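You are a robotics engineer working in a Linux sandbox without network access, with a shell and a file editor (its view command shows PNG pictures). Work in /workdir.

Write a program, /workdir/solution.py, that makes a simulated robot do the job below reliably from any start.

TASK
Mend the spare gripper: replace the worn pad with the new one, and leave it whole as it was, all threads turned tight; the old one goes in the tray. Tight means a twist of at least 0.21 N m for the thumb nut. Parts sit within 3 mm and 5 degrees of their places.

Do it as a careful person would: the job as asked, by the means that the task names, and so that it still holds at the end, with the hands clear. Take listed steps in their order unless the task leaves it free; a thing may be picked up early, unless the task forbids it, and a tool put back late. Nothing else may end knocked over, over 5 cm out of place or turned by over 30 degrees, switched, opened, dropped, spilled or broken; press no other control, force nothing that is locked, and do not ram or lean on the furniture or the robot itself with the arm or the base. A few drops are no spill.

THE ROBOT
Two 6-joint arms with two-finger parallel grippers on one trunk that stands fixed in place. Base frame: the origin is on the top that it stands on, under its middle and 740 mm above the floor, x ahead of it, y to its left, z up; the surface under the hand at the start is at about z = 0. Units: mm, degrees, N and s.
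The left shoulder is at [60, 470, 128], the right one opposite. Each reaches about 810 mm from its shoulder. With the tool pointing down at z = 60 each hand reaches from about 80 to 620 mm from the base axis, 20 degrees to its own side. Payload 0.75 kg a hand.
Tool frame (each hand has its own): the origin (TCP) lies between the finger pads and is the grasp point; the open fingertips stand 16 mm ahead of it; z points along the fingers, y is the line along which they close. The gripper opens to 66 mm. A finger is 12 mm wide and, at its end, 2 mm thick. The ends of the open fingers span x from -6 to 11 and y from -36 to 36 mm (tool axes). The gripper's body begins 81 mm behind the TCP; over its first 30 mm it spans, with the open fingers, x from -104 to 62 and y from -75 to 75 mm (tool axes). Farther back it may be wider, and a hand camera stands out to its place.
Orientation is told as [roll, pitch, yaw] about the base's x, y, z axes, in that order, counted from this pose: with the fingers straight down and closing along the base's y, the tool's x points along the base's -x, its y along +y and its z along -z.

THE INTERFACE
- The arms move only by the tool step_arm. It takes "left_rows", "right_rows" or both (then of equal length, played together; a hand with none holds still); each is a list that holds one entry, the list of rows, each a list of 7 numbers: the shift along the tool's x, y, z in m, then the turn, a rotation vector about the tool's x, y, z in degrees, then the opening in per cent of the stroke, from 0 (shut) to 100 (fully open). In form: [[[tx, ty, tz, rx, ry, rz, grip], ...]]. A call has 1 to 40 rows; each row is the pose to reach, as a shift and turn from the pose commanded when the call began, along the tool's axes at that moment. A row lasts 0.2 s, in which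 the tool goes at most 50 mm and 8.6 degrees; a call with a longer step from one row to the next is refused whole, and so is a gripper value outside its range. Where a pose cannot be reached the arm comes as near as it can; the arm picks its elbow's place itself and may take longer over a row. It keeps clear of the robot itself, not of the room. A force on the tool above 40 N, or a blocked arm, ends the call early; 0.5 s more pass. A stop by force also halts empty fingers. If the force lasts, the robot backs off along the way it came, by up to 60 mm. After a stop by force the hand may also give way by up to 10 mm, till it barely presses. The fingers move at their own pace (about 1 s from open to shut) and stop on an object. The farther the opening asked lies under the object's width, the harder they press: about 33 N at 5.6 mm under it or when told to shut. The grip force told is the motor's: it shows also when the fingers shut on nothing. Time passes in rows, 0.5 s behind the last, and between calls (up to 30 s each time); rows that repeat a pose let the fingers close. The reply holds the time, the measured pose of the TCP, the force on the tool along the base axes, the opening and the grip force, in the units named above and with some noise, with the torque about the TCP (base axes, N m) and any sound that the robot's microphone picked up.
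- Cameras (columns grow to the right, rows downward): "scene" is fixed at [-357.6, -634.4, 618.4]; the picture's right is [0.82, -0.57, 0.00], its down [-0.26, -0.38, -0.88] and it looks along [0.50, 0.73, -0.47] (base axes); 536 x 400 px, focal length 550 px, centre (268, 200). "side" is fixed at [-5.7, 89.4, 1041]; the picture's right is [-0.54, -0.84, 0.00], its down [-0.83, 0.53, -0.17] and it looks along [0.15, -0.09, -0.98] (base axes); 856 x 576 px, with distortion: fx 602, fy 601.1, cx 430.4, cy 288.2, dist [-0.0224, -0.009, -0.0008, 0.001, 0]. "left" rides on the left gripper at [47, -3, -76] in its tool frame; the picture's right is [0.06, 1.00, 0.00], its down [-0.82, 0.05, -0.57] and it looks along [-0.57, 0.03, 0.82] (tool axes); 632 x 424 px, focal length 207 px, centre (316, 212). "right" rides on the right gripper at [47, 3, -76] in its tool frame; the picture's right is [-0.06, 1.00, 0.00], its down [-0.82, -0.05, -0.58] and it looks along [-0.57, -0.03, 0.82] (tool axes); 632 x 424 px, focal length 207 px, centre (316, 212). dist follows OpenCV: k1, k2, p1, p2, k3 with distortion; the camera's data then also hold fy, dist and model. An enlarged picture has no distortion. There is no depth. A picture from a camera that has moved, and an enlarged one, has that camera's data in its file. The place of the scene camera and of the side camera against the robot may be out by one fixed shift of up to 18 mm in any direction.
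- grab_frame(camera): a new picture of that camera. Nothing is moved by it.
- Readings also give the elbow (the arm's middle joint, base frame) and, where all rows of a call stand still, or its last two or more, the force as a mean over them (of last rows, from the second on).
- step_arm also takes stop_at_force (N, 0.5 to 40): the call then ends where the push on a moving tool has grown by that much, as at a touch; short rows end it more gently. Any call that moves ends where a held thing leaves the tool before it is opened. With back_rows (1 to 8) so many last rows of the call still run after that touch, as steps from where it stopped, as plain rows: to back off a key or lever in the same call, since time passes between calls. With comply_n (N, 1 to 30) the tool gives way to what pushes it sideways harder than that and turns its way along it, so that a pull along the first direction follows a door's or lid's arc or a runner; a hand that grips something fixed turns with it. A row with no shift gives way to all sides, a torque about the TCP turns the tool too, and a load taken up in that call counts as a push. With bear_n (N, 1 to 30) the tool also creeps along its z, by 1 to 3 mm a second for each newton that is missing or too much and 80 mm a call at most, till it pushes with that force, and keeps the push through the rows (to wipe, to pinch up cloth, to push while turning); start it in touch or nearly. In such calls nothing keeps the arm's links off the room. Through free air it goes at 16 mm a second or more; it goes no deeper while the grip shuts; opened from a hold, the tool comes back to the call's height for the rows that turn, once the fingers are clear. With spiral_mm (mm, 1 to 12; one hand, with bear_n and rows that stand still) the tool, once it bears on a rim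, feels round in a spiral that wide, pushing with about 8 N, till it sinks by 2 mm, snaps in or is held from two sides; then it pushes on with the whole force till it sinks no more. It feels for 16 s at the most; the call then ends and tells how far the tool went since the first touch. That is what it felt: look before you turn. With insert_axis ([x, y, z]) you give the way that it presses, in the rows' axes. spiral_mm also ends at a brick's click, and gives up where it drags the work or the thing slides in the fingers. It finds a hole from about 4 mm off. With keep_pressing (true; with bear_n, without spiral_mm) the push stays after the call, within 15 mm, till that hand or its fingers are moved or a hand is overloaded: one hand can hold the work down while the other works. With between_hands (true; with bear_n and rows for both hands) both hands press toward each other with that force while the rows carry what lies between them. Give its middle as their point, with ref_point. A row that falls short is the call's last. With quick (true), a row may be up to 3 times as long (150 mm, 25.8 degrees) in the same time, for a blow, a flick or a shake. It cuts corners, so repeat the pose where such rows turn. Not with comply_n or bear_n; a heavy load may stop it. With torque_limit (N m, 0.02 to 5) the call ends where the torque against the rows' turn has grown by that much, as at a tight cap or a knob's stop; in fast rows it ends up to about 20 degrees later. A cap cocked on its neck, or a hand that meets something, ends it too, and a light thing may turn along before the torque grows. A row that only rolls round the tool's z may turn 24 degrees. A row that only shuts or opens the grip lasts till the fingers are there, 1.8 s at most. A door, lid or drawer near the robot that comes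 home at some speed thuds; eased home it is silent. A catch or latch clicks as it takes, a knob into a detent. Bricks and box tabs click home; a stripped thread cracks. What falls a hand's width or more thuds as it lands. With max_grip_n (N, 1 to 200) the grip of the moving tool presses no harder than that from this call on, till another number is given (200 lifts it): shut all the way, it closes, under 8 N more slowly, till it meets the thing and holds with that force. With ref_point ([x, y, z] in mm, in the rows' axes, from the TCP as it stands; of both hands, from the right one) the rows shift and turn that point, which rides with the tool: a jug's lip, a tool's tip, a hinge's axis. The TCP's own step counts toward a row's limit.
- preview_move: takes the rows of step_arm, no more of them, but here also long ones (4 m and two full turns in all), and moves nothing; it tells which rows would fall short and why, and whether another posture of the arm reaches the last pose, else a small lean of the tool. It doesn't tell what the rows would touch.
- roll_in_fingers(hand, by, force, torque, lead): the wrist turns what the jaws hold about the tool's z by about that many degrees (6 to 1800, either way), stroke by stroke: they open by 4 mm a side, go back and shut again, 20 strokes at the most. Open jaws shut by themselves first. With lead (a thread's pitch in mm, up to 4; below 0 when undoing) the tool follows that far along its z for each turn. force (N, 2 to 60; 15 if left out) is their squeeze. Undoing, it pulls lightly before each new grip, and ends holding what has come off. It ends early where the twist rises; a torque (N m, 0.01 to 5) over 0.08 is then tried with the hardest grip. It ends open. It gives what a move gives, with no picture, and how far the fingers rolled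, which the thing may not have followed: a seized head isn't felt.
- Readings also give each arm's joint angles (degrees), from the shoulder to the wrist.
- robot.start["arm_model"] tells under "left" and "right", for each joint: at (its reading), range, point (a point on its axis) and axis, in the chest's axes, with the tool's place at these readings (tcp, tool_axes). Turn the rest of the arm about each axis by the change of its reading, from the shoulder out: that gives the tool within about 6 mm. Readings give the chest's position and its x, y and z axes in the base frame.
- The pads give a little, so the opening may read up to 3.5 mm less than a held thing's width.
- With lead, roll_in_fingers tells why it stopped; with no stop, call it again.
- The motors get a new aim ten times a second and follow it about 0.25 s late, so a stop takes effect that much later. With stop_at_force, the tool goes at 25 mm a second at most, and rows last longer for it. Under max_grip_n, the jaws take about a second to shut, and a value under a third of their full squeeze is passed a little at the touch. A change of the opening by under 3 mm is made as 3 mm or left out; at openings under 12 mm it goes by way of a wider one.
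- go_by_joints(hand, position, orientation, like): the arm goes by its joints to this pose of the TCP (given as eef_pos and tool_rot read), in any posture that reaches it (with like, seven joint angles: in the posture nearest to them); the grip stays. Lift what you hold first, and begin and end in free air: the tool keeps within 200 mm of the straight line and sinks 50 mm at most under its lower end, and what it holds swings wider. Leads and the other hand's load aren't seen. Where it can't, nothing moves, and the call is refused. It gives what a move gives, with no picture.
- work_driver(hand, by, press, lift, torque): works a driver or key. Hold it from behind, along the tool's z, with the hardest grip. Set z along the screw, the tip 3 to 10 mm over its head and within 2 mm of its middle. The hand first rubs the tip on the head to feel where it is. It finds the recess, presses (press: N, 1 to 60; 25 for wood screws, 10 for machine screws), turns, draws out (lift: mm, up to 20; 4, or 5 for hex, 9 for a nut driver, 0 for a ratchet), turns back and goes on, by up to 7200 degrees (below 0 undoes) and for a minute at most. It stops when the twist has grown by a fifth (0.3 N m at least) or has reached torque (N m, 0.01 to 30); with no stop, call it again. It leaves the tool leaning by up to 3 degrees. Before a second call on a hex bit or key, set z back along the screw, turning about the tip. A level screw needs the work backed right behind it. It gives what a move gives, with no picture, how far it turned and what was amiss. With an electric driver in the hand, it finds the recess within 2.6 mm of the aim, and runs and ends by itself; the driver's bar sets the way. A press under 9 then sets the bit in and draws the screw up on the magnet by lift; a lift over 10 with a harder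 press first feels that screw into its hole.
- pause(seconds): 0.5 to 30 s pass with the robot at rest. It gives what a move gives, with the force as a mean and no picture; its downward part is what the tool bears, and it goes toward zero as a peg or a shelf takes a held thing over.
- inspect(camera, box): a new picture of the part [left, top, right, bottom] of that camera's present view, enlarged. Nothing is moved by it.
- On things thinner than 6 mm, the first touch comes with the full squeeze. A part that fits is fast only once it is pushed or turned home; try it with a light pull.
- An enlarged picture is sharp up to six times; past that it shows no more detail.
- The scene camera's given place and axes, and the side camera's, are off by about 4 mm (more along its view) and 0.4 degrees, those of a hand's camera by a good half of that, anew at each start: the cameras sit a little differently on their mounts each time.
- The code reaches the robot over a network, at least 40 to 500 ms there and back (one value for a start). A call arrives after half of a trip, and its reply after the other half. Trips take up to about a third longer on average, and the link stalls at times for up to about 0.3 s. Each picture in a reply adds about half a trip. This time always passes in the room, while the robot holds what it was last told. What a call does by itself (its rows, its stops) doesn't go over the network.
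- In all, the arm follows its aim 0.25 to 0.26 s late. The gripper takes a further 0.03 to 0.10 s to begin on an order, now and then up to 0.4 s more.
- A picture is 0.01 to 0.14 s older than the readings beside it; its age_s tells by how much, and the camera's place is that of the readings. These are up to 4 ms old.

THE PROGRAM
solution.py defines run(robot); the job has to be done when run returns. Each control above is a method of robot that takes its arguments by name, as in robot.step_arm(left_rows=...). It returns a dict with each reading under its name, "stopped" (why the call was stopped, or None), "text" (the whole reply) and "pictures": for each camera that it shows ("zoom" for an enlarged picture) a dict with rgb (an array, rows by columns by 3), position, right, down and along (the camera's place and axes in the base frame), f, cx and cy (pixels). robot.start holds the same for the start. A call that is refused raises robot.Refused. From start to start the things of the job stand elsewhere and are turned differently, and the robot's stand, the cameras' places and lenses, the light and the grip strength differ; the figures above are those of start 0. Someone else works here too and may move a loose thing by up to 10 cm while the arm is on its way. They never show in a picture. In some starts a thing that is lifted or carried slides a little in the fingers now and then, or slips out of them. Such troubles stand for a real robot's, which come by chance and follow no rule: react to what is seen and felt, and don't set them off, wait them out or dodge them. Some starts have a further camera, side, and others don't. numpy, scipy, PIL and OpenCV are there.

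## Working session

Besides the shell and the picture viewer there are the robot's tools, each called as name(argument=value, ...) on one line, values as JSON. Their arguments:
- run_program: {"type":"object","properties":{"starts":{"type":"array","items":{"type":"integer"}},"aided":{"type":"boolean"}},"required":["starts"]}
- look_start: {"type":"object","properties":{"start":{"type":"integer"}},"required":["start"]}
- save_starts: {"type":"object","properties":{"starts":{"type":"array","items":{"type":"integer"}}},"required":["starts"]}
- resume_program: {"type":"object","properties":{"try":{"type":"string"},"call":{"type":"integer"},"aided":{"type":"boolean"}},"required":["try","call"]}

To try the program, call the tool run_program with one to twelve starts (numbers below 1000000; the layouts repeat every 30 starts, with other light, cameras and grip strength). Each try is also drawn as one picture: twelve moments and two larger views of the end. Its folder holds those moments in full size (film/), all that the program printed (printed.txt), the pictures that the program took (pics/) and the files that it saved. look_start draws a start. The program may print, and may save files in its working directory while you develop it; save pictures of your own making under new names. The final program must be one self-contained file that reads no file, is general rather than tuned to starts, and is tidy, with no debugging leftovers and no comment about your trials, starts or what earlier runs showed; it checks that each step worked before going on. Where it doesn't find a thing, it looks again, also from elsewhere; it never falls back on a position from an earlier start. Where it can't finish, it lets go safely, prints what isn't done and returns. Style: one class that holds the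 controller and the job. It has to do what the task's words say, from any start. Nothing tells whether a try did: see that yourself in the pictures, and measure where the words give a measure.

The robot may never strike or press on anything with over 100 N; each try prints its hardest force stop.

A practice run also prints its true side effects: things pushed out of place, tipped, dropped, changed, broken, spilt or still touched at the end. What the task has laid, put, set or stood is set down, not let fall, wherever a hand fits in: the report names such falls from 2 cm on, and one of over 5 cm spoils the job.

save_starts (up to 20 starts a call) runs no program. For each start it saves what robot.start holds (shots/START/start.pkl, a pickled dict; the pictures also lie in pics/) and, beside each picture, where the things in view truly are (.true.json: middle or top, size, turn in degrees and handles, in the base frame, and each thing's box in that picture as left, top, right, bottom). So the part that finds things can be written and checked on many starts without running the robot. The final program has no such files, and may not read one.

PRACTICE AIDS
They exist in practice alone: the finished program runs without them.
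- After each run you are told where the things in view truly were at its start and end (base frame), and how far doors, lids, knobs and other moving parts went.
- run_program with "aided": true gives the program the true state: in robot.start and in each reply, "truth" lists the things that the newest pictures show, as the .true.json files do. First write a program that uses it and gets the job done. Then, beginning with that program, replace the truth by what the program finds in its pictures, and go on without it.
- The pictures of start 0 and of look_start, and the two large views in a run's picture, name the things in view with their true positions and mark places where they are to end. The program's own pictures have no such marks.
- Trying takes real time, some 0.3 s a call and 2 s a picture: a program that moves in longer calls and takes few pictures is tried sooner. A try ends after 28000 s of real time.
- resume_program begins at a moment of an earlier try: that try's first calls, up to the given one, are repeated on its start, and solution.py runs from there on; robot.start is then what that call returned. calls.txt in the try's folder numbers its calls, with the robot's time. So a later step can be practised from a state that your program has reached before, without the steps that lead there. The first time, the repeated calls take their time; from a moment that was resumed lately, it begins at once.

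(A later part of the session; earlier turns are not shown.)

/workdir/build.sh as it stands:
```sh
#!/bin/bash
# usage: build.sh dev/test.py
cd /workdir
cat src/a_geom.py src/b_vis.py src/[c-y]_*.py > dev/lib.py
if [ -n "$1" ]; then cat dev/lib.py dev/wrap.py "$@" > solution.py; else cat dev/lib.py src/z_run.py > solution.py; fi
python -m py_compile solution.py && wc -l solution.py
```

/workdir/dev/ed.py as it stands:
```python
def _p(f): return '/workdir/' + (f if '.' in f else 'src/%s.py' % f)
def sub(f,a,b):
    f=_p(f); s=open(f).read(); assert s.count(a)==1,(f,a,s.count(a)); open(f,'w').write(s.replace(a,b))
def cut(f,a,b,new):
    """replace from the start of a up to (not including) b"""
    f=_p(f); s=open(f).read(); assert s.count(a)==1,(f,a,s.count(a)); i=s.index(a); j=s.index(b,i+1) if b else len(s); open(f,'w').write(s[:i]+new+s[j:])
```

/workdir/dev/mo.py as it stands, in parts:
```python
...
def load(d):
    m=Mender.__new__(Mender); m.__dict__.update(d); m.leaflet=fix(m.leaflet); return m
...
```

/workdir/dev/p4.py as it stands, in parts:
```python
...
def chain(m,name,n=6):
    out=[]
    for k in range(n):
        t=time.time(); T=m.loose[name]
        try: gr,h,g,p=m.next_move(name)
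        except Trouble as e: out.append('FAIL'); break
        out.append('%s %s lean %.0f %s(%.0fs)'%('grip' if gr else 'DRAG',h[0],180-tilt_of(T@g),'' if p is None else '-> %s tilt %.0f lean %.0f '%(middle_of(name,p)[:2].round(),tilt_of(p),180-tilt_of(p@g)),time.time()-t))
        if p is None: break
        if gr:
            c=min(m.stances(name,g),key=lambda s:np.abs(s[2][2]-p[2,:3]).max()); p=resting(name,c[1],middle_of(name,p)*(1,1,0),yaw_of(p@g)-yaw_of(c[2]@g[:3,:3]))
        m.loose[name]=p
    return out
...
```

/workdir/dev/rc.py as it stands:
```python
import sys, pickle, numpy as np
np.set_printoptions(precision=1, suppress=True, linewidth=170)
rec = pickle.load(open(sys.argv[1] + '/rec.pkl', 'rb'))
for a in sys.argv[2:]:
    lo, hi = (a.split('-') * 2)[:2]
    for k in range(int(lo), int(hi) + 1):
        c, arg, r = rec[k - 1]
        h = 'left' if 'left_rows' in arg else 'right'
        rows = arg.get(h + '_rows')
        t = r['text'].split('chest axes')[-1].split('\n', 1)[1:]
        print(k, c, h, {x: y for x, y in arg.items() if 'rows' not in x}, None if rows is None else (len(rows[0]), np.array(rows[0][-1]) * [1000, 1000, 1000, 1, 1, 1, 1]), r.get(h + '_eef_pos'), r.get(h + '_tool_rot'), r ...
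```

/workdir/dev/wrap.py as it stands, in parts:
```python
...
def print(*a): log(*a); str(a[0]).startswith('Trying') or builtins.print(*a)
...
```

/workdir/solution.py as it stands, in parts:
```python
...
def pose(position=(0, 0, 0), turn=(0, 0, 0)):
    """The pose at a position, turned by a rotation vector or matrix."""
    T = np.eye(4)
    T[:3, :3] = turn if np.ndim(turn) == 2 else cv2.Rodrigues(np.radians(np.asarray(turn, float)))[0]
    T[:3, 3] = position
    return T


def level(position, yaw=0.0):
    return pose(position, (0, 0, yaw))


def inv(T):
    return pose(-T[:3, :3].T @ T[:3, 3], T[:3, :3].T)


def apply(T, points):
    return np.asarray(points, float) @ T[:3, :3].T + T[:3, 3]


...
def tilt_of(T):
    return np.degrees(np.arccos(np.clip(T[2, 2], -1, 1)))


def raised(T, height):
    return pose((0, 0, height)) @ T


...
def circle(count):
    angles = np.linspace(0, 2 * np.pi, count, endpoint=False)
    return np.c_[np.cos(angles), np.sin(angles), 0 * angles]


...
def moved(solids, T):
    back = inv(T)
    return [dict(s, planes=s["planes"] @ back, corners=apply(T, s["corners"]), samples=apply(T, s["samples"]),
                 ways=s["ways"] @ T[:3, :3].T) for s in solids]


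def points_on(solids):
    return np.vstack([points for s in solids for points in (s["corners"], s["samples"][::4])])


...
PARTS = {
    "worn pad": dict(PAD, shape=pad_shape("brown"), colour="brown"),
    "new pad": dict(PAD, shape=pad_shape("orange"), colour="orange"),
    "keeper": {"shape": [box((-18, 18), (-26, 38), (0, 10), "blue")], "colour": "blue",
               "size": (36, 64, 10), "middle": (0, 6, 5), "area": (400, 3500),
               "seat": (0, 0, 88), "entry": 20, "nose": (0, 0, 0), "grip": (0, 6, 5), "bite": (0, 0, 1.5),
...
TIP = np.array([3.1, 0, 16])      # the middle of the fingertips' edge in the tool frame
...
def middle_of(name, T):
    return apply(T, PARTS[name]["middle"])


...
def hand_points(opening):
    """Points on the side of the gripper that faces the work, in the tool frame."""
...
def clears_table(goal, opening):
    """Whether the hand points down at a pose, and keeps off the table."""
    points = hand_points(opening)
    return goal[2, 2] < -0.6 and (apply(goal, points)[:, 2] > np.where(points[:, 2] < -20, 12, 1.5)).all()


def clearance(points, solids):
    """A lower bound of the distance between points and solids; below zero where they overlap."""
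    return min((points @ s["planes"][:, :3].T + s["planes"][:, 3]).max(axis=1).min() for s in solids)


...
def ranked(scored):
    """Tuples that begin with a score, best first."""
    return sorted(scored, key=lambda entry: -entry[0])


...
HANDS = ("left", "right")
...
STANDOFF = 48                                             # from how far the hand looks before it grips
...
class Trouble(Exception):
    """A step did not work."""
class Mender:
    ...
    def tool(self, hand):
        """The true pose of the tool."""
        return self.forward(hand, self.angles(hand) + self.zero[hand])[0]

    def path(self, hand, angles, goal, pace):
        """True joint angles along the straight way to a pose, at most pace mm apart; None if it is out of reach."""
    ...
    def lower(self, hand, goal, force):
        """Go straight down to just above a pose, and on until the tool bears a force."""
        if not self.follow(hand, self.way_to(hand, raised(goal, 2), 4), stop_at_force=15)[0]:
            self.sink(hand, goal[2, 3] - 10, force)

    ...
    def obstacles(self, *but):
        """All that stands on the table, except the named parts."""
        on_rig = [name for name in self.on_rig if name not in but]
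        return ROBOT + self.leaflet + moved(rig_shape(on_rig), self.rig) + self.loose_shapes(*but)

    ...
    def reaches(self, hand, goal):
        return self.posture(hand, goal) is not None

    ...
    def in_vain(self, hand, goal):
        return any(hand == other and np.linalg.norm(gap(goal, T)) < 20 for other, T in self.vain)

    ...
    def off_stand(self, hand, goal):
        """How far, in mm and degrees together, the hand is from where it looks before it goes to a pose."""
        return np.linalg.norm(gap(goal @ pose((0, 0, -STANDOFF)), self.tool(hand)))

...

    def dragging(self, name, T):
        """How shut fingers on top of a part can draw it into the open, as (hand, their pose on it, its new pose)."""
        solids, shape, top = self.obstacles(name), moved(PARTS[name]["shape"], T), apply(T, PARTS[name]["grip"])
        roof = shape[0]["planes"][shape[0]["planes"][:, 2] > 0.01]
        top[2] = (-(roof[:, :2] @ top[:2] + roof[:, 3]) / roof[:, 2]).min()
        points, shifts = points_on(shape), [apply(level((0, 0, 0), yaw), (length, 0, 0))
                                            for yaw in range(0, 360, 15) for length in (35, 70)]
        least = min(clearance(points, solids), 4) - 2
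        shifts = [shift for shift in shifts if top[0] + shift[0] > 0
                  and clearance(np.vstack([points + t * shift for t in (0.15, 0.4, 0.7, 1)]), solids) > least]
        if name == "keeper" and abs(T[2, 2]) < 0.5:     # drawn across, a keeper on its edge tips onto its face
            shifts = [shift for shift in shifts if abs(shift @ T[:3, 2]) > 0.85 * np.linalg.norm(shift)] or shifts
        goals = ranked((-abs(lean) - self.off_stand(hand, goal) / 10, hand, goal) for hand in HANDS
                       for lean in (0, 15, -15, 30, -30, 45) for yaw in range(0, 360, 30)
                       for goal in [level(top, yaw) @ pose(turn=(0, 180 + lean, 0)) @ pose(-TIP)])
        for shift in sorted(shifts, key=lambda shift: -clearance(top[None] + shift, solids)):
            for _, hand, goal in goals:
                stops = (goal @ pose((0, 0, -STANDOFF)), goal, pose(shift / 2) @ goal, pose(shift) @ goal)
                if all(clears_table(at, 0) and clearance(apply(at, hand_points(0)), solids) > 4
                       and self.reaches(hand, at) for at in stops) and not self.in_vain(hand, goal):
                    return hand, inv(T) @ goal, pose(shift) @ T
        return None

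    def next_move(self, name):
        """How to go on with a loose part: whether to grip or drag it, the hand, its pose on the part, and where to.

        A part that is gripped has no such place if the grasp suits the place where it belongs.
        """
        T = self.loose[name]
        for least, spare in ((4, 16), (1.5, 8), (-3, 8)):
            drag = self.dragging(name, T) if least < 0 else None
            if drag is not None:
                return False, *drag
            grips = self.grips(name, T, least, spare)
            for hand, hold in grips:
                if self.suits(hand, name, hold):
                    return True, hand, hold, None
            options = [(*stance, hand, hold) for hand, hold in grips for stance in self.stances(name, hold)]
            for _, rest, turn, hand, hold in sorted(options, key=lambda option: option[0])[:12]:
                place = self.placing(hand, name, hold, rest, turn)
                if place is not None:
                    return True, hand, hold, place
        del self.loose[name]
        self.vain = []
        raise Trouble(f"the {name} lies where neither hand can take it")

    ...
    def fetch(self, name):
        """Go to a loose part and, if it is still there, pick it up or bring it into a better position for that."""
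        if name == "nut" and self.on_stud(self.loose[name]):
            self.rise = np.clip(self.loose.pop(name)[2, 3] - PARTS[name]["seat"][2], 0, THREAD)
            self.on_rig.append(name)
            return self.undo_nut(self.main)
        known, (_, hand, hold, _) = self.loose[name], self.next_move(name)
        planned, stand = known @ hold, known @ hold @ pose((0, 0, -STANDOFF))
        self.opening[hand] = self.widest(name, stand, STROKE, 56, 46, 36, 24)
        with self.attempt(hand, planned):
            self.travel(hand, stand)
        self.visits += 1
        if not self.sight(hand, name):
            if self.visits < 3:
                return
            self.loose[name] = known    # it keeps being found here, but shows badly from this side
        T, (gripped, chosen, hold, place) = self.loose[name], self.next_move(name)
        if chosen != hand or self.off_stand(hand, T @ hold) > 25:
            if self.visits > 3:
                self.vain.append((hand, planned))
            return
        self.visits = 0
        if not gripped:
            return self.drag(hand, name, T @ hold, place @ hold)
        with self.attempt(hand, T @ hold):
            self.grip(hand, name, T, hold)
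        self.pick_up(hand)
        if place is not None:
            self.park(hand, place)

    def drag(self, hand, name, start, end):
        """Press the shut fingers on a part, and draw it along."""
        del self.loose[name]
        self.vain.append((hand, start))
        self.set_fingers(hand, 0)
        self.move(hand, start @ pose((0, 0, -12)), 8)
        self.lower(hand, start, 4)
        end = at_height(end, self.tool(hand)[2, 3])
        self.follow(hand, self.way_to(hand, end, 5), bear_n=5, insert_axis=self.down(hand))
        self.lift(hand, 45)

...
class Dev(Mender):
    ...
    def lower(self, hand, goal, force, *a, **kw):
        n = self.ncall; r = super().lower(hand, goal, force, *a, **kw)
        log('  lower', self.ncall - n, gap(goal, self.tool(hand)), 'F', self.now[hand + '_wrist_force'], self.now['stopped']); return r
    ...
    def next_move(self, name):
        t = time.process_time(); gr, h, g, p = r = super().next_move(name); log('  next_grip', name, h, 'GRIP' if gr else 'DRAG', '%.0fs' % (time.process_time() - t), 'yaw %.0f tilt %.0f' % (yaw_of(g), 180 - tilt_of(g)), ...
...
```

View /workdir/runs/045_start125/film.png

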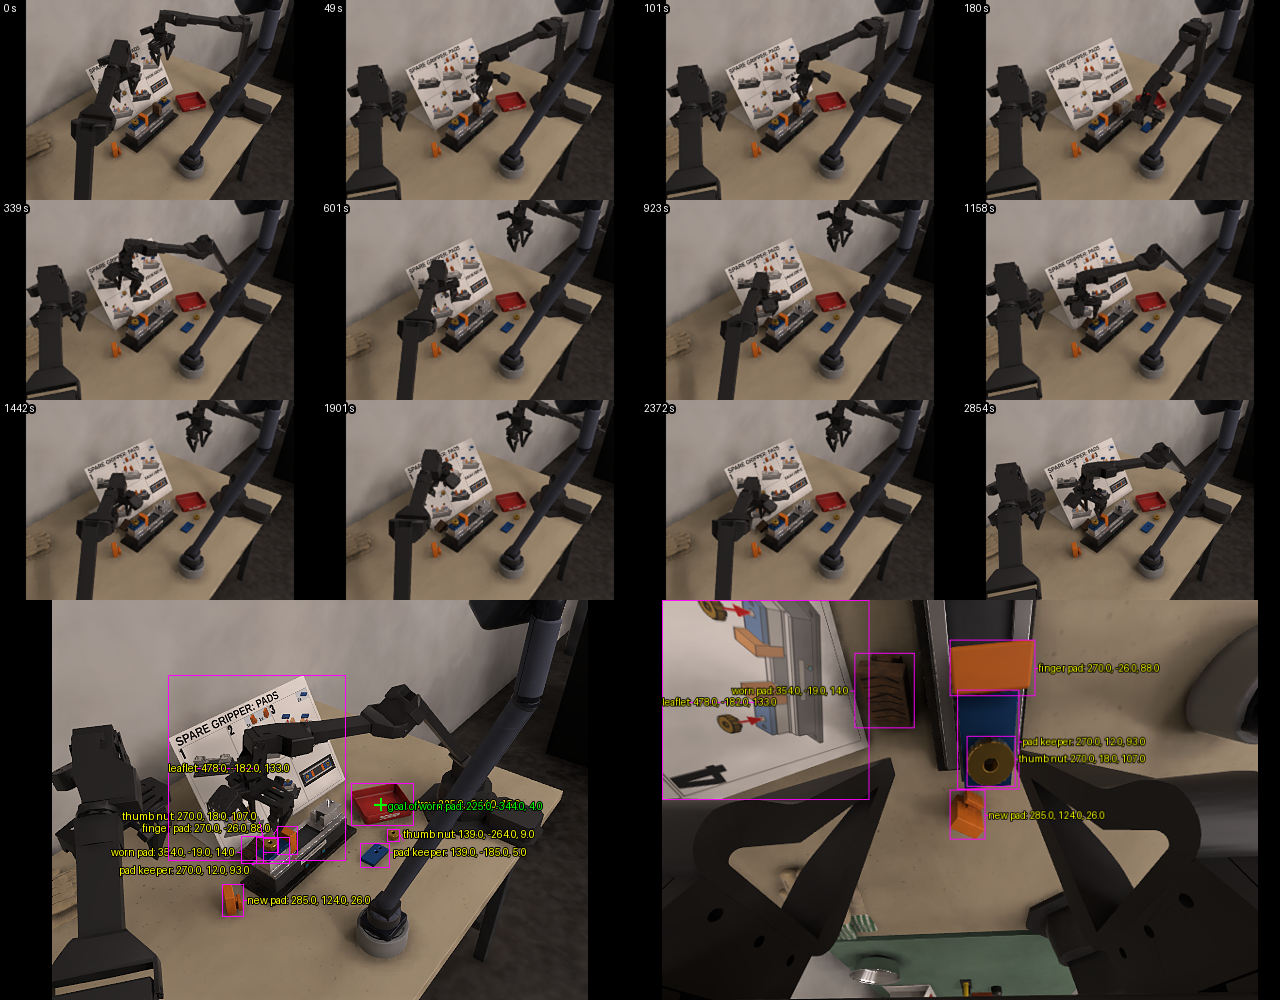

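```bash
cd /workdir && grep -n "truth\|next_grip\|STOP\|TROUBLE" runs/045_start125/log.txt | cut -c1-150 | sed -n 20,75p; echo; grep -n "truth nut\|next_grip nut\|STOP\|TROUBLE\|checkpoint s" runs/045_start126/log.txt | cut -c1-150 | sed -n 38,90p
```

```text
192:  next_grip worn pad right DRAG 1s yaw -85 tilt 115 (array([371.72, -19.24,  31.27]), 'tilt 115')
208:     truth worn pad [357.0, -38.0, 14.0] -79.0 115 mine-true [1.88 4.9  0.22] yaw 0.4 tilt 115.0
209:  next_grip worn pad left DRAG 1s yaw -85 tilt 115 (array([362.92,  16.48,  31.1 ]), 'tilt 115')
212:  next_grip worn pad left DRAG 1s yaw -85 tilt 115 (array([362.92,  16.48,  31.1 ]), 'tilt 115')
228:     truth worn pad [357.0, -38.0, 14.0] -79.0 115 mine-true [3.75 3.56 2.8 ] yaw 0.2 tilt 115.0
229:  next_grip worn pad left DRAG 1s yaw -85 tilt 115 (array([364.77,  15.13,  33.67]), 'tilt 115')
237:     truth worn pad [357.0, -36.0, 14.0] -79.0 115 mine-true [3.67 4.43 2.69] yaw 0.2 tilt 115.0
240:  next_grip worn pad left DRAG 1s yaw -155 tilt 115 (array([364.64,  18.  ,  33.58]), 'tilt 115')
256:     truth worn pad [357.0, -36.0, 14.0] -79.0 115 mine-true [3.51 3.93 2.84] yaw 0.4 tilt 115.1
257:  next_grip worn pad left DRAG 1s yaw -155 tilt 115 (array([364.45,  17.53,  33.77]), 'tilt 115')
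260:  STOP 221 it did not get where it was sent [0.3, -6.3, 4.5]
266:     truth worn pad [356.0, -33.0, 14.0] -83.0 115 mine-true [4.56 3.9  2.65] yaw 0.3 tilt 115.0
269:  next_grip worn pad left DRAG 1s yaw 93 tilt 115 (array([363.17,  20.25,  33.53]), 'tilt 115')
285:     truth worn pad [356.0, -33.0, 14.0] -83.0 115 mine-true [4.58 3.28 2.51] yaw 0.4 tilt 115.0
286:  next_grip worn pad left DRAG 1s yaw 93 tilt 115 (array([363.18,  19.62,  33.39]), 'tilt 115')
289:  STOP 247 it did not get where it was sent [6.3, -9.1, 5.1]
295:     truth worn pad [357.0, -32.0, 14.0] -86.0 115 mine-true [3.81 4.43 2.79] yaw 0.2 tilt 115.0
298:  next_grip worn pad left DRAG 1s yaw 106 tilt 115 (array([362.32,  21.68,  33.68]), 'tilt 115')
314:     truth worn pad [357.0, -32.0, 14.0] -86.0 115 mine-true [3.56 3.91 2.64] yaw -0.5 tilt 115.0
315:  next_grip worn pad left DRAG 0s yaw 106 tilt 115 (array([362.11,  21.16,  33.53]), 'tilt 115')
316:  STOP 269 stopped in row 1 (left hand): the force on the tool changed by as much as was asked; the commanded pose now lies on the row's line, as 
319:  STOP 270 it did not get where it was sent [-0.1, -2.1, 6.4]
325:     truth worn pad [357.0, -33.0, 14.0] -86.0 115 mine-true [4.29 3.85 2.6 ] yaw 0.5 tilt 115.0
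328:  next_grip worn pad left DRAG 1s yaw 132 tilt 115 (array([362.9 ,  20.11,  33.49]), 'tilt 115')
344:     truth worn pad [357.0, -33.0, 14.0] -86.0 115 mine-true [4.17 3.46 3.94] yaw 0.6 tilt 114.7
345:  next_grip worn pad left DRAG 0s yaw 131 tilt 115 (array([362.71,  19.61,  34.71]), 'tilt 115')
348:  STOP 294 it did not get where it was sent [0.5, -7.2, 6.8]
354:     truth worn pad [358.0, -32.0, 14.0] -86.0 115 mine-true [3.52 4.48 2.74] yaw 0.6 tilt 115.0
357:  next_grip worn pad left DRAG 1s yaw -122 tilt 115 (array([363.15,  21.74,  33.64]), 'tilt 115')
373:     truth worn pad [358.0, -32.0, 14.0] -86.0 115 mine-true [3.62 3.72 2.63] yaw 0.6 tilt 115.1
374:  next_grip worn pad left DRAG 0s yaw -121 tilt 115 (array([363.4 ,  21.01,  33.55]), 'tilt 115')
382:     truth worn pad [359.0, -38.0, 14.0] -88.0 115 mine-true [4.39 4.28 2.59] yaw 0.2 tilt 115.0
385:  next_grip worn pad right DRAG 1s yaw 91 tilt 115 (array([364.15, -19.52,  33.47]), 'tilt 115')
401:     truth worn pad [359.0, -38.0, 14.0] -88.0 115 mine-true [ 2.15  4.69 -0.01] yaw 0.4 tilt 115.0
402:  next_grip worn pad right DRAG 1s yaw 91 tilt 115 (array([362.01, -19.11,  30.87]), 'tilt 115')
410:     truth worn pad [359.0, -36.0, 14.0] -88.0 115 mine-true [ 2.21  5.17 -0.14] yaw 0.2 tilt 115.0
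413:  next_grip worn pad right DRAG 1s yaw -89 tilt 115 (array([361.99, -16.63,  30.74]), 'tilt 115')
429:     truth worn pad [359.0, -36.0, 14.0] -88.0 115 mine-true [2.54 5.06 0.17] yaw 0.1 tilt 114.9
430:  next_grip worn pad right DRAG 1s yaw -89 tilt 115 (array([362.31, -16.77,  31.02]), 'tilt 115')
438:     truth worn pad [360.0, -28.0, 14.0] -88.0 115 mine-true [ 1.26  4.93 -0.47] yaw 0.2 tilt 115.0
441:  next_grip worn pad right DRAG 1s yaw -103 tilt 115 (array([362.07,  -8.88,  30.4 ]), 'tilt 115')
457:     truth worn pad [360.0, -28.0, 14.0] -88.0 115 mine-true [ 1.82  4.78 -0.29] yaw 0.6 tilt 115.0
458:  next_grip worn pad right DRAG 1s yaw -102 tilt 115 (array([362.49,  -9.04,  30.57]), 'tilt 115')
466:     truth worn pad [359.0, -26.0, 14.0] -88.0 115 mine-true [ 1.37  4.84 -0.13] yaw 0.6 tilt 115.0
469:  next_grip worn pad right DRAG 1s yaw 129 tilt 115 (array([361.27,  -6.96,  30.75]), 'tilt 115')
485:     truth worn pad [359.0, -26.0, 14.0] -88.0 115 mine-true [ 1.97  4.92 -0.32] yaw 0.4 tilt 115.0
486:  next_grip worn pad right DRAG 1s yaw 129 tilt 115 (array([361.84,  -6.88,  30.55]), 'tilt 115')
494:     truth worn pad [357.0, -22.0, 14.0] -88.0 115 mine-true [2.12 4.75 0.07] yaw 0.7 tilt 115.0
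497:  next_grip worn pad right DRAG 1s yaw -123 tilt 115 (array([360.1 ,  -3.05,  30.95]), 'tilt 115')
513:     truth worn pad [357.0, -22.0, 14.0] -88.0 115 mine-true [ 2.38  4.54 -0.42] yaw 0.4 tilt 115.1
514:  next_grip worn pad right DRAG 1s yaw -124 tilt 115 (array([360.38,  -3.24,  30.49]), 'tilt 115')
522:     truth worn pad [357.0, -12.0, 14.0] -88.0 115 mine-true [ 2.09  5.45 -0.16] yaw 0.2 tilt 115.0
525:  next_grip worn pad left DRAG 1s yaw -89 tilt 115 (array([359.9 ,  42.64,  30.71]), 'tilt 115')
541:     truth worn pad [357.0, -12.0, 14.0] -88.0 115 mine-true [4.09 3.9  2.91] yaw 0.1 tilt 115.1
542:  next_grip worn pad left DRAG 1s yaw -89 tilt 115 (array([361.73,  41.12,  33.82]), 'tilt 115')
545:  STOP 461 it did not get where it was sent [1.5, -6.5, 4.4]

411:=== checkpoint s28 440 t 983.7 real 1602
413:  next_grip nut right DRAG 1s yaw -145 tilt 150 (array([ 246.93, -513.05,   17.31]), 'tilt 180')
430:  next_grip nut right DRAG 1s yaw -144 tilt 150 (array([ 247.23, -512.75,   18.22]), 'tilt 180')
431:  STOP 446 stopped in row 4 (right hand): the force on the tool changed by as much as was asked; the commanded pose now lies on the row's line, as
433:=== checkpoint s29 449 t 1019.5 real 1631
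438:     truth nut [183.0, -491.0, 9.0] 11.0 180 mine-true [-3.95 -3.72  0.02] yaw 81.6 tilt 180.0
439:=== checkpoint s30 460 t 1041.6 real 1673
441:  next_grip nut right DRAG 1s yaw -177 tilt 150 (array([ 246.66, -512.83,   18.02]), 'tilt 180')
458:     truth nut [183.0, -491.0, 9.0] 11.0 180 mine-true [-3.81 -2.96  0.36] yaw 82.4 tilt 179.9
459:  next_grip nut right DRAG 1s yaw -177 tilt 150 (array([ 246.81, -512.07,   18.36]), 'tilt 180')
460:  STOP 466 stopped in row 5 (right hand): the force on the tool changed by as much as was asked; the commanded pose now lies on the row's line, as
462:=== checkpoint s31 469 t 1078.4 real 1708
467:     truth nut [183.0, -491.0, 9.0] 11.0 180 mine-true [-4.15 -3.71 -0.25] yaw 82.0 tilt 180.0
468:=== checkpoint s32 480 t 1098.8 real 1747
470:TROUBLE 480 the nut lies where neither hand can take it
473:=== checkpoint s33 481 t 1130.0 real 1776
478:     truth nut [183.0, -491.0, 9.0] 11.0 180 mine-true [-3.99 -3.82  0.1 ] yaw 82.7 tilt 180.0
479:=== checkpoint s34 493 t 1153.8 real 1815
481:  next_grip nut right DRAG 1s yaw -146 tilt 150 (array([ 246.63, -512.94,   18.1 ]), 'tilt 180')
498:     truth nut [183.0, -491.0, 9.0] 11.0 180 mine-true [-3.81 -3.26  0.04] yaw 77.9 tilt 180.0
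499:  next_grip nut right DRAG 1s yaw -151 tilt 150 (array([ 246.8 , -512.37,   18.04]), 'tilt 180')
500:  STOP 499 stopped in row 5 (right hand): the force on the tool changed by as much as was asked; the commanded pose now lies on the row's line, as
502:=== checkpoint s35 502 t 1188.2 real 1843
507:     truth nut [183.0, -491.0, 9.0] 11.0 180 mine-true [-5.74 -2.39 -5.31] yaw -125.7 tilt 14.1
508:=== checkpoint s36 513 t 1209.2 real 1880
510:  next_grip nut right GRIP 10s yaw 17 tilt 15 (array([ 200., -220.,    0.]), 'tilt 0')
527:     truth nut [183.0, -491.0, 9.0] 11.0 180 mine-true [-5.31 -2.19 -4.85] yaw -126.4 tilt 14.1
528:  next_grip nut right GRIP 12s yaw 17 tilt 15 (array([ 200., -220.,    0.]), 'tilt 0')
541:     truth nut [184.0, -491.0, 48.0] 11.0 180 mine-true [-4.62 -1.59 -5.92] yaw -125.7 tilt 9.9
552:     truth nut [202.0, -227.0, 71.0] -26.0 169 mine-true [-1.02 -0.36 -5.32] yaw -125.5 tilt 1.8
555:=== checkpoint s37 538 t 1286.6 real 1983
557:  next_grip nut right GRIP 1s yaw 90 tilt 0 None
574:     truth nut [205.0, -228.0, 9.0] -25.0 180 mine-true [-0.91 -0.42  0.49] yaw 115.0 tilt 180.0
575:  next_grip nut right GRIP 2s yaw -150 tilt 150 (array([ 208.36, -208.36,   17.52]), 'tilt 100')
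576:=== checkpoint s38 541 t 1291.8 real 1993
578:  next_grip nut right GRIP 2s yaw -150 tilt 150 (array([ 208.36, -208.36,   17.52]), 'tilt 100')
595:     truth nut [205.0, -228.0, 9.0] -25.0 180 mine-true [-0.71 -1.71  0.55] yaw 115.0 tilt 179.9
596:  next_grip nut right GRIP 2s yaw -150 tilt 150 (array([ 208.36, -208.36,   17.52]), 'tilt 100')
602:     truth nut [207.0, -229.0, 49.0] -25.0 179 mine-true [-0.4  -1.76 -0.65] yaw 115.3 tilt 179.2
613:     truth nut [204.0, -200.0, 82.0] 162.0 100 mine-true [-1.3  -0.09 -1.44] yaw 69.1 tilt 99.8
616:=== checkpoint s39 570 t 1349.2 real 2062
621:     truth nut [210.0, -200.0, 15.0] 45.0 90 mine-true [-0.66 -0.54  1.04] yaw 92.5 tilt 90.0
622:=== checkpoint s40 582 t 1369.0 real 2090
624:  next_grip nut right GRIP 1s yaw 90 tilt 75 (array([ 205.79, -205.79,    6.  ]), 'tilt 43')
641:     truth nut [210.0, -200.0, 15.0] 45.0 90 mine-true [-1.76  0.89  1.55] yaw 97.8 tilt 89.9
642:  next_grip nut right GRIP 1s yaw 90 tilt 75 (array([ 205.79, -205.79,    6.  ]), 'tilt 43')
649:     truth nut [208.0, -202.0, 52.0] 46.0 90 mine-true [-0.39 -0.58  0.25] yaw 140.3 tilt 89.3
653:     truth nut [201.0, -197.0, 81.0] -27.0 44 mine-true [-0.2  -1.44 -1.05] yaw 161.6 tilt 42.9
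656:=== checkpoint s41 612 t 1415.7 real 2143
661:     truth nut [204.0, -198.0, 12.0] -22.0 42 mine-true [-0.1  -1.05  0.3 ] yaw 152.2 tilt 43.0
662:=== checkpoint s42 623 t 1433.9 real 2173
664:  next_grip nut right GRIP 1s yaw 90 tilt 30 (array([ 200., -200.,    0.]), 'tilt 0')
681:     truth nut [204.0, -198.0, 12.0] -22.0 42 mine-true [-0.75  0.1   0.73] yaw 150.5 tilt 42.9
```

```bash
cd /workdir && python - <<'EOF'
import pickle
rec=pickle.load(open('runs/045_start125/rec.pkl','rb'))
last=None
for i,(c,a,r) in enumerate(rec):
    for t in r.get('truth') or []:
        if t['name']=='thumb nut' and abs(t['middle'][1]-18)<5:
            v=t.get('turn', t.get('turned'))
            if v!=last: print(i+1, t); last=v
EOF
cat dev/wrap.py
```

```text
# ================================================================ development wrapper
import builtins, pickle, time
np.set_printoptions(precision=2, suppress=True, linewidth=170)
T0 = time.time()
_LOG = open('log.txt', 'w')
def log(*a): builtins.print(*a, file=_LOG, flush=True)
def print(*a): log(*a); str(a[0]).startswith('Trying') or builtins.print(*a)
class TooLong(Exception): pass
MAXCALLS = 900
class Dev(Mender):
    def __init__(self, robot):
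        self.rec = []; self.npic = 0; self.ncall = 0
        super().__init__(robot)
    def call(self, control, **arguments):
        r = super().call(control, **arguments)
        self.ncall += 1
        if self.ncall > MAXCALLS: log('FAILED too long'); raise TooLong
        self.rec.append((control, arguments, {k: v for k, v in r.items() if k != 'pictures'}))
        return r
    def show(self, hand, tag=''):
        r = self.now
        T = self.tool(hand)
        log(tag, 'c', self.ncall, 't', r['time'], 'tool', T[:3, 3], 'yaw %.1f' % yaw_of(T), 'lag', self.aim[hand] - self.angles(hand), 'F', r[hand + '_wrist_force'], r[hand + '_moment'], 'g', r[hand + '_opening'], r[hand + '_finger_force'], r['stopped'])
    def truth(self, name, pick=min):
        return pick([t for t in self.now['truth'] if t['name'] == name], key=lambda t: t['centre'][1])
    def checkpoint(self, name):
        d = {k: v for k, v in self.__dict__.items() if k not in ('robot', 'rec')}
        pickle.dump(d, open('cp_%s_%d.pkl' % (name, self.ncall), 'wb')); log('=== checkpoint', name, self.ncall, 't', self.now['time'], 'real %.0f' % (time.time() - T0))
    @classmethod
    def restore(cls, robot, path):
        m = cls.__new__(cls); m.__dict__.update(pickle.load(open(path, 'rb'))); m.robot = robot; m.rec = []; m.now.update(robot.start); m.__dict__.setdefault('visits', 0); return m
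    def settle(self, hand, goal, point=TIP, **kw):
        n = self.ncall; super().settle(hand, goal, point, **kw)
        log('  settle', self.ncall - n, gap(goal @ pose(point), self.tool(hand) @ pose(point)))
    def lower(self, hand, goal, force, *a, **kw):
        n = self.ncall; r = super().lower(hand, goal, force, *a, **kw)
        log('  lower', self.ncall - n, gap(goal, self.tool(hand)), 'F', self.now[hand + '_wrist_force'], self.now['stopped']); return r
    def sink(self, hand, floor, force):
        n = self.ncall; T = self.tool(hand); super().sink(hand, floor, force)
        log('  sink', self.ncall - n, gap(self.tool(hand) @ pose(TIP), T @ pose(TIP)), 'over floor %.1f' % (self.tool(hand)[2, 3] - floor), 'F', self.now[hand + '_wrist_force'])
    def sight(self, hand, name):
        ok = super().sight(hand, name); T = self.loose.get(name); log('  sight', hand, name, None if T is None else (T[:3, 3], 'yaw %.1f tilt %.1f' % (yaw_of(T), tilt_of(T))))
        if T is not None: self.tr(name, T)
        return ok
    def refine(self, views, name, guess, lean):
        s, T = super().refine(views, name, guess, lean); QUIET or log('  fit refine %.2f' % s); self.scores.append(round(s, 2)); return s, T
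    scores = []
    def locate(self, hand, name, place):
        self.scores = []; t = time.process_time(); ok = super().locate(hand, name, place); T = self.loose.get(name)
        log('  locate', name, place, None if T is None else (middle_of(name, T), 'yaw %.1f tilt %.1f' % (yaw_of(T), tilt_of(T))), len(self.scores) // 2, [float(s) for s in sorted(self.scores[1::2])[::-1][:4]], 'cpu %.0f' % (time.process_time() - t), 'fit', NF[0])
        self.tr(name, T if ok else pose(place)); return ok
    def make_out(self, name, views, masks, close):
        d = {k: v for k, v in self.__dict__.items() if k not in ('robot', 'rec', 'lens')}; d['now'] = {k: v for k, v in self.now.items() if k != 'pictures'}
        global QUIET; QUIET = True
        try: s, T = super().make_out(name, views, masks, close)
        finally: QUIET = False
        pickle.dump((d, name, views, masks, close, s, T), open('mo_%d.pkl' % self.ncall, 'wb'))
        fit(close, PARTS[name]['shape'], T, TABLE + self.obstacles(name), [1e-3] * 6, (0, 0, 0), 2); log('  make_out %.2f' % s)
        return s, T
    def note(self, name, views):
        r = super().note(name, views)
        if r: T = self.loose[name]; log('  note', name, T[:3, 3], 'yaw %.1f tilt %.1f' % (yaw_of(T), tilt_of(T)))
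        return r
    def next_move(self, name):
        t = time.process_time(); gr, h, g, p = r = super().next_move(name); log('  next_grip', name, h, 'GRIP' if gr else 'DRAG', '%.0fs' % (time.process_time() - t), 'yaw %.0f tilt %.0f' % (yaw_of(g), 180 - tilt_of(g)), None if p is None else (p[:3, 3], 'tilt %.0f' % tilt_of(p))); return r
    def at_seat(self, view, rig, name):
        e = super().at_seat(view, rig, name); log('  at_seat', name, e); return e
    def turn_nut(self, hand, by, step, **kw):
        r = super().turn_nut(hand, by, step, **kw); log('  turn', by, 'rise %.2f' % self.rise, 'F', self.now[hand + '_wrist_force'], 'M', self.now[hand + '_moment'][2], 'g', self.now[hand + '_opening'], self.now[hand + '_finger_force']); return r
    def comes_free(self, hand):
        r = super().comes_free(hand); log('  free?', r, [x[2].get(hand + '_wrist_force') for x in self.rec[-2:]]); return r
    def step(self):
        self.nstep = getattr(self, 'nstep', 0) + 1
        self.checkpoint('s%02d' % self.nstep); log('STEP', self.on_rig, 'held', {h: n for h, (n, _) in self.held.items()}, 'loose', {n: T[:3, 3].round().tolist() for n, T in self.loose.items()}, 'binned', self.binned())
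        try: return super().step()
        except Trouble as e: log('TROUBLE', self.ncall, e); self.checkpoint('t%02d' % self.nstep); raise
    def sight_held(self, hand):
        ok = super().sight_held(hand); n, T = self.held[hand]
        log('  held', ok, n, apply(inv(T), TIP), 'tool z in part', T[2, :3], 'open', self.now[hand + '_opening']); self.tr(n, self.tool(hand) @ T); return ok
    def tr(self, n, T):
        if not self.now.get('truth'): return
        c = apply(T, {'nut': (0, 0, 9), 'keeper': (0, 6, 5), 'tray': (0, 0, 15)}.get(n, (0, -6.5, 26)))
        L = [t for t in self.now['truth'] if t['name'] == {'nut': 'thumb nut', 'keeper': 'pad keeper'}.get(n, n) and 'centre' in t]
        if L:
            t = min(L, key=lambda t: np.linalg.norm(t['centre'] - c))
            log('     truth', n, t['centre'], t['yaw'], t['tilt'], 'mine-true', c - t['centre'], 'yaw %.1f tilt %.1f' % ((yaw_of(T) - 90 - t['yaw'] + 180) % 360 - 180, tilt_of(T)))
    def gauge_joints(self, view, rig):
        super().gauge_joints(view, rig); log('  zero', view['hand'], self.zero[view['hand']], 'rig', self.rig[:2, 3], '%.2f' % yaw_of(self.rig))
    chaos = 0
    def carry(self, hand, name, T):
        super().carry(hand, name, T); self.left_to_go = None
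        if self.chaos and self.rng.random() < (0.7 if name == 'new pad' else 0.2 if 'worn pad' in self.on_rig else 0.45):
            self.left_to_go = self.rng.uniform(25, 110) if self.rng.random() < 0.85 else self.rng.uniform(110, 250)
    def send(self, hand, rows, aim, **kw):
        if self.chaos and hand in self.held and self.left_to_go is not None and 'bear_n' not in kw:
            P = np.vstack([np.zeros(3), np.array(rows)[:, :3] * 1000]); d = np.cumsum(np.linalg.norm(np.diff(P, axis=0), axis=1))
            if d[-1] > self.left_to_go:
                k = int(np.argmax(d > self.left_to_go)); self.chaos -= 1; self.left_to_go = None; name = self.held.pop(hand)[0]
                R = [list(map(float, r)) for r in rows] + [list(map(float, rows[-1]))] * 3; g = 100 * (self.now[hand + '_opening'] + 8) / 66
                self.call('step_arm', **{hand + '_rows': [[r + [0 if i < k else g] for i, r in enumerate(R[:k + 3][:40])]]})
                self.call('step_arm', **{hand + '_rows': [[[0, 0, 0, 0, 0, 0, 0]] * 2]})
                last = R[:k + 3][:40][-1]; T = self.forward(hand, self.aim[hand])[0] @ pose(np.multiply(last[:3], 1000), last[3:])
                self.aim[hand] = self.solve(hand, T, self.angles(hand)); self.active = hand
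                log('DROP', name, self.tool(hand)[:3, 3]); raise Trouble(f'the {name} has slipped (let fall)')
            self.left_to_go -= d[-1]
        r = super().send(hand, rows, aim, **kw)
        if r: log('  STOP', self.ncall, r, self.now[hand + '_wrist_force'])
        tail = self.now['text'].split('chest axes')[-1].split('\n', 1)[1:]
        if tail and tail[0].strip() and tail[0].strip() != r: log('  TEXT', self.ncall, tail[0].strip()[:300])
        return r
    def save(self):
        pickle.dump(self.rec, open('rec.pkl', 'wb'))


_rw = right_way
def right_way(views, name, T):
    r = _rw(views, name, T)
    if 'twin' in PARTS[name] and not QUIET:
        twin = T @ twist(np.r_[0, 0, 0, PARTS[name]["twin"]], np.array(PARTS[name]["middle"]))
        log('  holes', name, '%.2f %.2f' % tuple(sum(holes_shown(v, name, a) for v in views) for a in (T, twin)), 'tilt %.0f' % tilt_of(T), 'FLIP' if r is not T else '')
    return r
_fit = fit
NF = [0]; QUIET = False
def fit(views, solids, guess, others, spread, centre, reach, slack=0.0):
    T, share = _fit(views, solids, guess, others, spread, centre, reach, slack)
    if QUIET: return T, share
    NF[0] += 1
    ims = []
    for v in views:
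        im = np.ascontiguousarray(np.clip((v['rgb'][:, :, ::-1] / 255.) ** 0.75 * 280, 0, 255).astype(np.uint8))
        for TT, col in ((guess, (0, 0, 255)), (T, (0, 255, 0))):
            P, n, st = outline(v, moved(solids, TT), others)
            for u in project(v, P) if len(P) else []: cv2.circle(im, (int((u[0] - .5) * 8), int((u[1] - .5) * 8)), 4, col, -1, cv2.LINE_AA, 3)
        cv2.putText(im, '%d %.2f' % (NF[0], share), (4, 16), 0, .5, (0, 255, 255))
        ims.append(cv2.resize(im, (632, 424)) if im.shape[:2] != (424, 632) else im)
    cv2.imwrite('fit%03d.jpg' % NF[0], np.hstack(ims), [1, 88])
    c = pose(centre)
    log('  fit', NF[0], 'share %.2f' % share, 'moved', gap(T @ c, guess @ c), 'at', T[:3, 3], 'yaw %.1f tilt %.1f' % (yaw_of(T), tilt_of(T)))
    return T, shareTraceback (most recent call last):
  File "<stdin>", line 6, in <module>
KeyError: 'middle'
```

```bash
cd /workdir && python - <<'EOF'
import pickle
rec=pickle.load(open('runs/045_start125/rec.pkl','rb'))
last={}
for i,(c,a,r) in enumerate(rec):
    for t in r.get('truth') or []:
        if t['name']=='thumb nut' and abs(t['centre'][1]-18)<5 or t['name']=='leaflet':
            v=(t['yaw'],tuple(t['centre']))
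            if v!=last.get(t['name']): print(i+1, t['name'], v); last[t['name']]=v
EOF
python dev/rc.py runs/045_start125 150-158 | cut -c1-220;  python dev/rc.py runs/045_start125 215-222 | cut -c1-220; python dev/rc.py runs/045_start126 440-449 | cut -c1-260
```

```text
1 thumb nut (-90.0, (270.0, 18.0, 107.0))
1 leaflet (-93.0, (474.0, -183.0, 133.0))
138 thumb nut (-91.0, (270.0, 18.0, 107.0))
247 leaflet (-94.0, (476.0, -183.0, 133.0))
270 thumb nut (-76.0, (270.0, 18.0, 107.0))
294 thumb nut (-87.0, (270.0, 18.0, 107.0))
295 thumb nut (-88.0, (270.0, 18.0, 107.0))
367 thumb nut (-65.0, (270.0, 18.0, 107.0))
461 leaflet (-94.0, (477.0, -182.0, 133.0))
535 thumb nut (-41.0, (270.0, 18.0, 107.0))
536 thumb nut (-38.0, (270.0, 18.0, 107.0))
582 leaflet (-94.0, (478.0, -182.0, 133.0))
819 thumb nut (-37.0, (270.0, 18.0, 107.0))
843 thumb nut (-36.0, (270.0, 18.0, 107.0))
150 inspect right {'camera': 'right', 'box': [287, 14, 457, 128]} None None None None None None 
151 step_arm right {} (7, array([ 22.1,  44. ,  68.9,   0.3,  -0. ,  29.6, 100. ])) [351.7, -43.0, 76.1] [2.4, 1.8, 150.0] [2.3, 4.0, 0.8] 65.6 None 
152 grab_frame right {'camera': 'right'} None None None None None None 
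153 inspect right {'camera': 'right', 'box': [205, 40, 440, 198]} None None None None None None 
154 step_arm right {} (2, array([0., 0., 0., 0., 0., 0., 0.])) [351.1, -43.4, 76.8] [2.5, 1.6, 149.8] [1.5, 1.1, -1.4] 0.0 None 
155 step_arm right {} (6, array([ 0.7,  0.1, 43.4, -0.9, -0.4, -0.2,  0. ])) [354.0, -44.5, 46.2] [1.8, 1.6, 149.6] [0.0, 0.2, 0.8] 0.0 None 
156 step_arm right {'stop_at_force': 15} (3, array([ 0.9, -0.8,  5.9,  0.3, -0.2, -0.1,  0. ])) [354.6, -43.0, 43.2] [1.5, 1.4, 149.7] [0.7, 0.1, 5.1] 0.0 None 
157 step_arm right {'bear_n': 5, 'insert_axis': [-0.0011934245666555719, 0.002293693543902589, 0.9999966573482778]} (22, array([-40.8, -63.7,  -7.6,   0.7,   0.4,  -0.2,   0. ])) [357.9, 22.2, 15.4] [1.8, 1.8, 149.4] [-4
158 step_arm right {} (13, array([  1.3,   0.8, -42.1,  -0.2,   0. ,   0.2,   0. ])) [354.0, 25.6, 47.8] [2.3, 1.8, 149.7] [-1.5, -2.2, -0.9] 0.0 None 
215 grab_frame right {'camera': 'left'} None None None None None None 
216 inspect right {'camera': 'left', 'box': [266, 97, 425, 203]} None None None None None None 
217 step_arm left {} (2, array([0., 0., 0., 0., 0., 0., 0.])) [358.4, -13.6, 92.4] [0.2, -0.5, -179.2] [0.1, 0.8, 0.1] 0.0 None 
218 step_arm left {} (9, array([-4.3, -0.4, 43.2,  0.7, -0.7, -0.2,  0. ])) [356.3, -13.7, 53.0] [-0.3, -1.0, -179.1] [0.6, 0.0, 0.4] 0.0 None 
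219 step_arm left {'stop_at_force': 15} (6, array([-1.2,  4.3,  6.7, -0.6,  0.2, -0. ,  0. ])) [354.5, -18.4, 43.6] [0.3, -0.7, -179.1] [0.6, -0.6, 1.3] 0.0 None 
220 step_arm left {'stop_at_force': 15} (1, array([ 5.8, -8.5,  9.8,  1.2, -0.3, -0.3,  0. ])) [354.3, -17.2, 41.7] [0.4, -0.5, -179.3] [0.1, -3.2, 7.2] 0.0 None 
221 step_arm left {'bear_n': 5, 'insert_axis': [-0.005209465697360447, -0.0011701640660251884, 0.9999857459900147]} (21, array([  0.5, -66.3, -10.4,  -1.2,   0.5,   0.1,   0. ])) [348.1, 45.4, 16.7] [0.9, -0.8, -179.7] [
222 step_arm left {} (13, array([  0.6,   2.8, -51.5,  -0.7,   0.4,   0. ,   0. ])) [354.7, 57.1, 52.1] [-1.0, -1.5, -178.8] [-0.4, 0.3, -0.9] 0.0 None 
440 inspect right {'camera': 'right', 'box': [224, 76, 354, 163]} None None None None None None 
441 step_arm right {} (18, array([-14. ,  -4.8,  97.9,  16.6,  27.2, -58.4, 100. ])) [214.7, -512.1, 60.5] [0.4, 28.9, -31.2] [0.4, 0.4, 1.8] 66.1 None 
442 grab_frame right {'camera': 'right'} None None None None None None 
443 inspect right {'camera': 'right', 'box': [248, 100, 379, 188]} None None None None None None 
444 step_arm right {} (2, array([0., 0., 0., 0., 0., 0., 0.])) [214.6, -511.3, 59.7] [0.6, 29.0, -31.0] [0.7, -0.9, 0.4] 0.0 None 
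445 step_arm right {} (8, array([ 2.5, -2. , 35. ,  0.7,  0. ,  0.5,  0. ])) [198.7, -503.7, 31.6] [-0.1, 28.8, -31.2] [-0.3, -0.9, 1.2] 0.0 None 
446 step_arm right {'stop_at_force': 15} (6, array([ 2.7,  1.3, 10.4, -0.2,  0. ,  0.2,  0. ])) [197.7, -501.7, 29.7] [-0.1, 28.8, -31.2] [-1.3, 0.2, 1.0] 0.0 stopped in row 4 (right hand): the force on the tool changed by as much as was asked; the commanded p
447 step_arm right {'bear_n': 5, 'insert_axis': [-0.5014462273992588, -0.005162022001706966, 0.8651734129964378]} (21, array([-54.9,  22. , -29.4,   0.1,   0. ,   0.2,   0. ])) [255.7, -514.5, 13.2] [-0.7, 30.5, -32.1] [-6.6, 1.1, 6.0] 0.0 None 
448 preview_move right {} (1, array([ 23.7,  -0.2, -38.2,   0. ,   0. ,   0. , 100. ])) None None None None None 
449 step_arm right {} (13, array([ 21.3,  -0.7, -42.5,   0.1,  -1. ,   0.1,   0. ])) [261.3, -516.5, 55.6] [-0.8, 29.3, -32.3] [-0.4, 0.2, -0.9] 0.0 None 
```

```bash
cd /workdir/dev && cp -r ../src /tmp/src_v2 && cat > /tmp/e1.py <<'EOF'
from ed import *
cut('e_plan','''    def dragging(self, name, T):''','''    def next_move(self, name):''','''    def slides(self, name, T):
        """The ways to slide a part into the open, best first, as (where the shut fingertips go, their shift).

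        They push it from behind or, less surely, press on its top and draw it along.
        """
        solids, shape, top = self.obstacles(name), moved(PARTS[name]["shape"], T), apply(T, PARTS[name]["grip"])
        roof = shape[0]["planes"][shape[0]["planes"][:, 2] > 0.01]
        top[2], upward = min(zip(-(roof[:, :2] @ top[:2] + roof[:, 3]) / roof[:, 2], roof[:, 2]))
        points, run_up, found = points_on(shape), 6 + 0.35 * top[2], []
        least, doubt = min(clearance(points, solids), 4) - 2, 10 + 100 * (upward < 0.95) + 30 * len(self.vain)
        for way, length in itertools.product(circle(24), (35, 70)):
            swept = np.vstack([points + t * length * way for t in (0.15, 0.4, 0.7, 1)])
            if top[0] + length * way[0] > 0 and clearance(swept, solids) > least:
                tips_over = name == "keeper" and abs(way @ T[:3, 2]) > 0.85     # from its edge onto its face
                gain = clearance(top[None] + length * way, solids) + 200 * tips_over
                behind = top - (((top - points) @ way).max() + run_up) * way
                found += [(gain, np.r_[behind[:2], 2], (length + run_up) * way), (gain - doubt, top, length * way)]
        return [(tips, shift) for _, tips, shift in ranked(found)]

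    def sliding(self, name, T):
        """How to slide a part into the open, as (hand, its pose at the part, the part's new pose); or None."""
        solids, points, middle = self.obstacles(name), hand_points(0), pose(middle_of(name, T))
        turns = ranked((-abs(lean) - self.off_stand(hand, middle @ turn) / 10, hand, turn) for hand in HANDS
                       for lean in (0, 15, -15, 30, -30, 45) for yaw in range(0, 360, 30)
                       for turn in [level((0, 0, 0), yaw) @ pose(turn=(0, 180 + lean, 0)) @ pose(-TIP)])
        for (tips, shift), (_, hand, turn) in itertools.product(self.slides(name, T), turns):
            goal = pose(tips) @ turn
            stops = (goal, pose(shift / 2) @ goal, pose(shift) @ goal, goal @ pose((0, 0, -STANDOFF)))
            if (all(clears_table(raised(at, 4), 0) and clearance(apply(at, points), solids) > 4 for at in stops)
                    and clearance(apply(inv(T) @ goal, points[points[:, 2] < 0]), PARTS[name]["shape"]) > 2
                    and all(self.reaches(hand, at) for at in stops) and not self.in_vain(hand, goal)):
                return hand, inv(T) @ goal, pose(shift) @ T
        return None

''')
sub('e_plan','''whether to grip or drag it''','''whether to grip or slide it''')
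sub('e_plan','''            drag = self.dragging(name, T) if least < 0 else None
            if drag is not None:
                return False, *drag
''','''            slide = self.sliding(name, T) if least < 0 else None
            if slide is not None:
                return False, *slide
''')
sub('f_job','''return self.drag(hand, name, T @ hold, place @ hold)''','''return self.slide(hand, name, T @ hold, place @ hold)''')
sub('f_job','''    def drag(self, hand, name, start, end):
        """Press the shut fingers on a part, and draw it along."""
''','''    def slide(self, hand, name, start, end):
        """Set the shut fingers down lightly on a part or behind it, and slide it along."""
''')
sub('f_job','''        self.lower(hand, start, 4)
        end =''','''        self.lower(hand, start, 4)
        if self.tool(hand)[2, 3] > start[2, 3] + 8:
            raise Trouble(f"the fingers met something on their way to the {name}")
        end =''')
EOF
PYTHONPATH=. python /tmp/e1.py && cd .. && ./build.sh && awk 'length>120' solution.py; cat > /tmp/t5.py <<'EOF'
import sys, pickle, glob, time, re
sys.path.insert(0,'/workdir')
import numpy as np
from solution import *
np.set_printoptions(precision=1, suppress=True, linewidth=200)
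# all checkpoints at which a drag was planned
for log in sorted(glob.glob('runs/0[34]*_start*/log.txt')):
    cp=None; done=set()
    for l in open(log):
        mm=re.match(r'=== checkpoint (s\d+) (\d+)',l)
        if mm: cp=mm.groups()
        mm=re.match(r'  next_grip (.*) (left|right) DRAG',l)
        if mm and mm.group(1) not in done and cp:
            name=mm.group(1); done.add(name)
            f=log.replace('log.txt','cp_%s_%s.pkl'%cp)
            m = Mender.__new__(Mender); m.__dict__.update(pickle.load(open(f,'rb')))
            if name not in m.loose: continue
            T=m.loose[name]; t=time.time(); r=m.sliding(name,T)
            if r is None: print(f,name,'None',time.time()-t); continue
            hand,h,P=r; G=T@h
            print(f[5:], name, 'mid',middle_of(name,T),'tilt %.0f'%tilt_of(T), hand,'tip',apply(G,TIP),'lean %.0f'%(180-tilt_of(G)),'shift',P[:3,3]-T[:3,3],'%.1fs'%(time.time()-t))
EOF
python /tmp/t5.py
```

```text
1829 solution.py
034_start43/cp_s13_13.pkl keeper mid [134.9 -41.1  18.1] tilt 98 right tip [167.8 -32.3   2. ] lean 0 shift [-51.9 -13.9   0. ] 0.3s
035_start43/cp_s13_13.pkl keeper mid [135.  -41.8  17.3] tilt 82 right tip [167.6 -33.1   2. ] lean 0 shift [-51.6 -13.8   0. ] 0.3s
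040_start103/cp_s10_153.pkl keeper mid [260.1 -20.7 104.9] tilt 57 right tip [260.1 -20.7 114.1] lean 0 shift [-67.6  18.1   0. ] 5.0s
040_start104/cp_s14_185.pkl worn pad mid [220.   67.1  64.6] tilt 91 right tip [220.3  79.1  72.5] lean 15 shift [-70.   0.   0.] 2.3s
040_start105/cp_s17_242.pkl keeper mid [112.6 -23.3   4.1] tilt 0 left tip [101.4 -65.1   2. ] lean 0 shift [20.5 76.5  0. ] 0.3s
040_start108/cp_s14_173.pkl worn pad mid [318.7  67.   65.2] tilt 89 right tip [318.9  79.   73.5] lean 15 shift [-70.   0.   0.] 2.2s
040_start109/cp_s09_132.pkl worn pad mid [162.7  11.2  65.5] tilt 87 right tip [162.7  23.3  74.1] lean 0 shift [-70.   0.   0.] 1.7s
040_start110/cp_s22_315.pkl keeper mid [101.3  34.8   4.7] tilt 0 right tip [89.3 -9.7  2. ] lean 15 shift [20.6 76.7  0. ] 0.3s
042_start116/cp_s12_174.pkl keeper mid [ 144.5 -137.2   14.1] tilt 38 right tip [ 192.1 -124.5    2. ] lean 30 shift [-80.3 -21.5   0. ] 1.7s
042_start123/cp_s24_244.pkl new pad mid [-10.  150.5  15.8] tilt 90 left tip [-41.2 116.2   2. ] lean 0 shift [42.2 73.   0. ] 0.4s
045_start125/cp_s09_126.pkl worn pad mid [361.8 -59.3  18.5] tilt 115 right tip [357.9 -48.3  26.2] lean 0 shift [ 0. 70.  0.] 1.4s
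045_start126/cp_s17_235.pkl new pad mid [72.1 37.  20.7] tilt 90 left tip [72.5 49.2 40.7] lean 30 shift [-18.1  67.6   0. ] 0.9s
045_start126/cp_s26_420.pkl nut mid [ 180.7 -494.2    6.2] tilt 180 right tip [ 180.7 -494.2   11.6] lean 30 shift [ 67.6 -18.1   0. ] 3.0s
```

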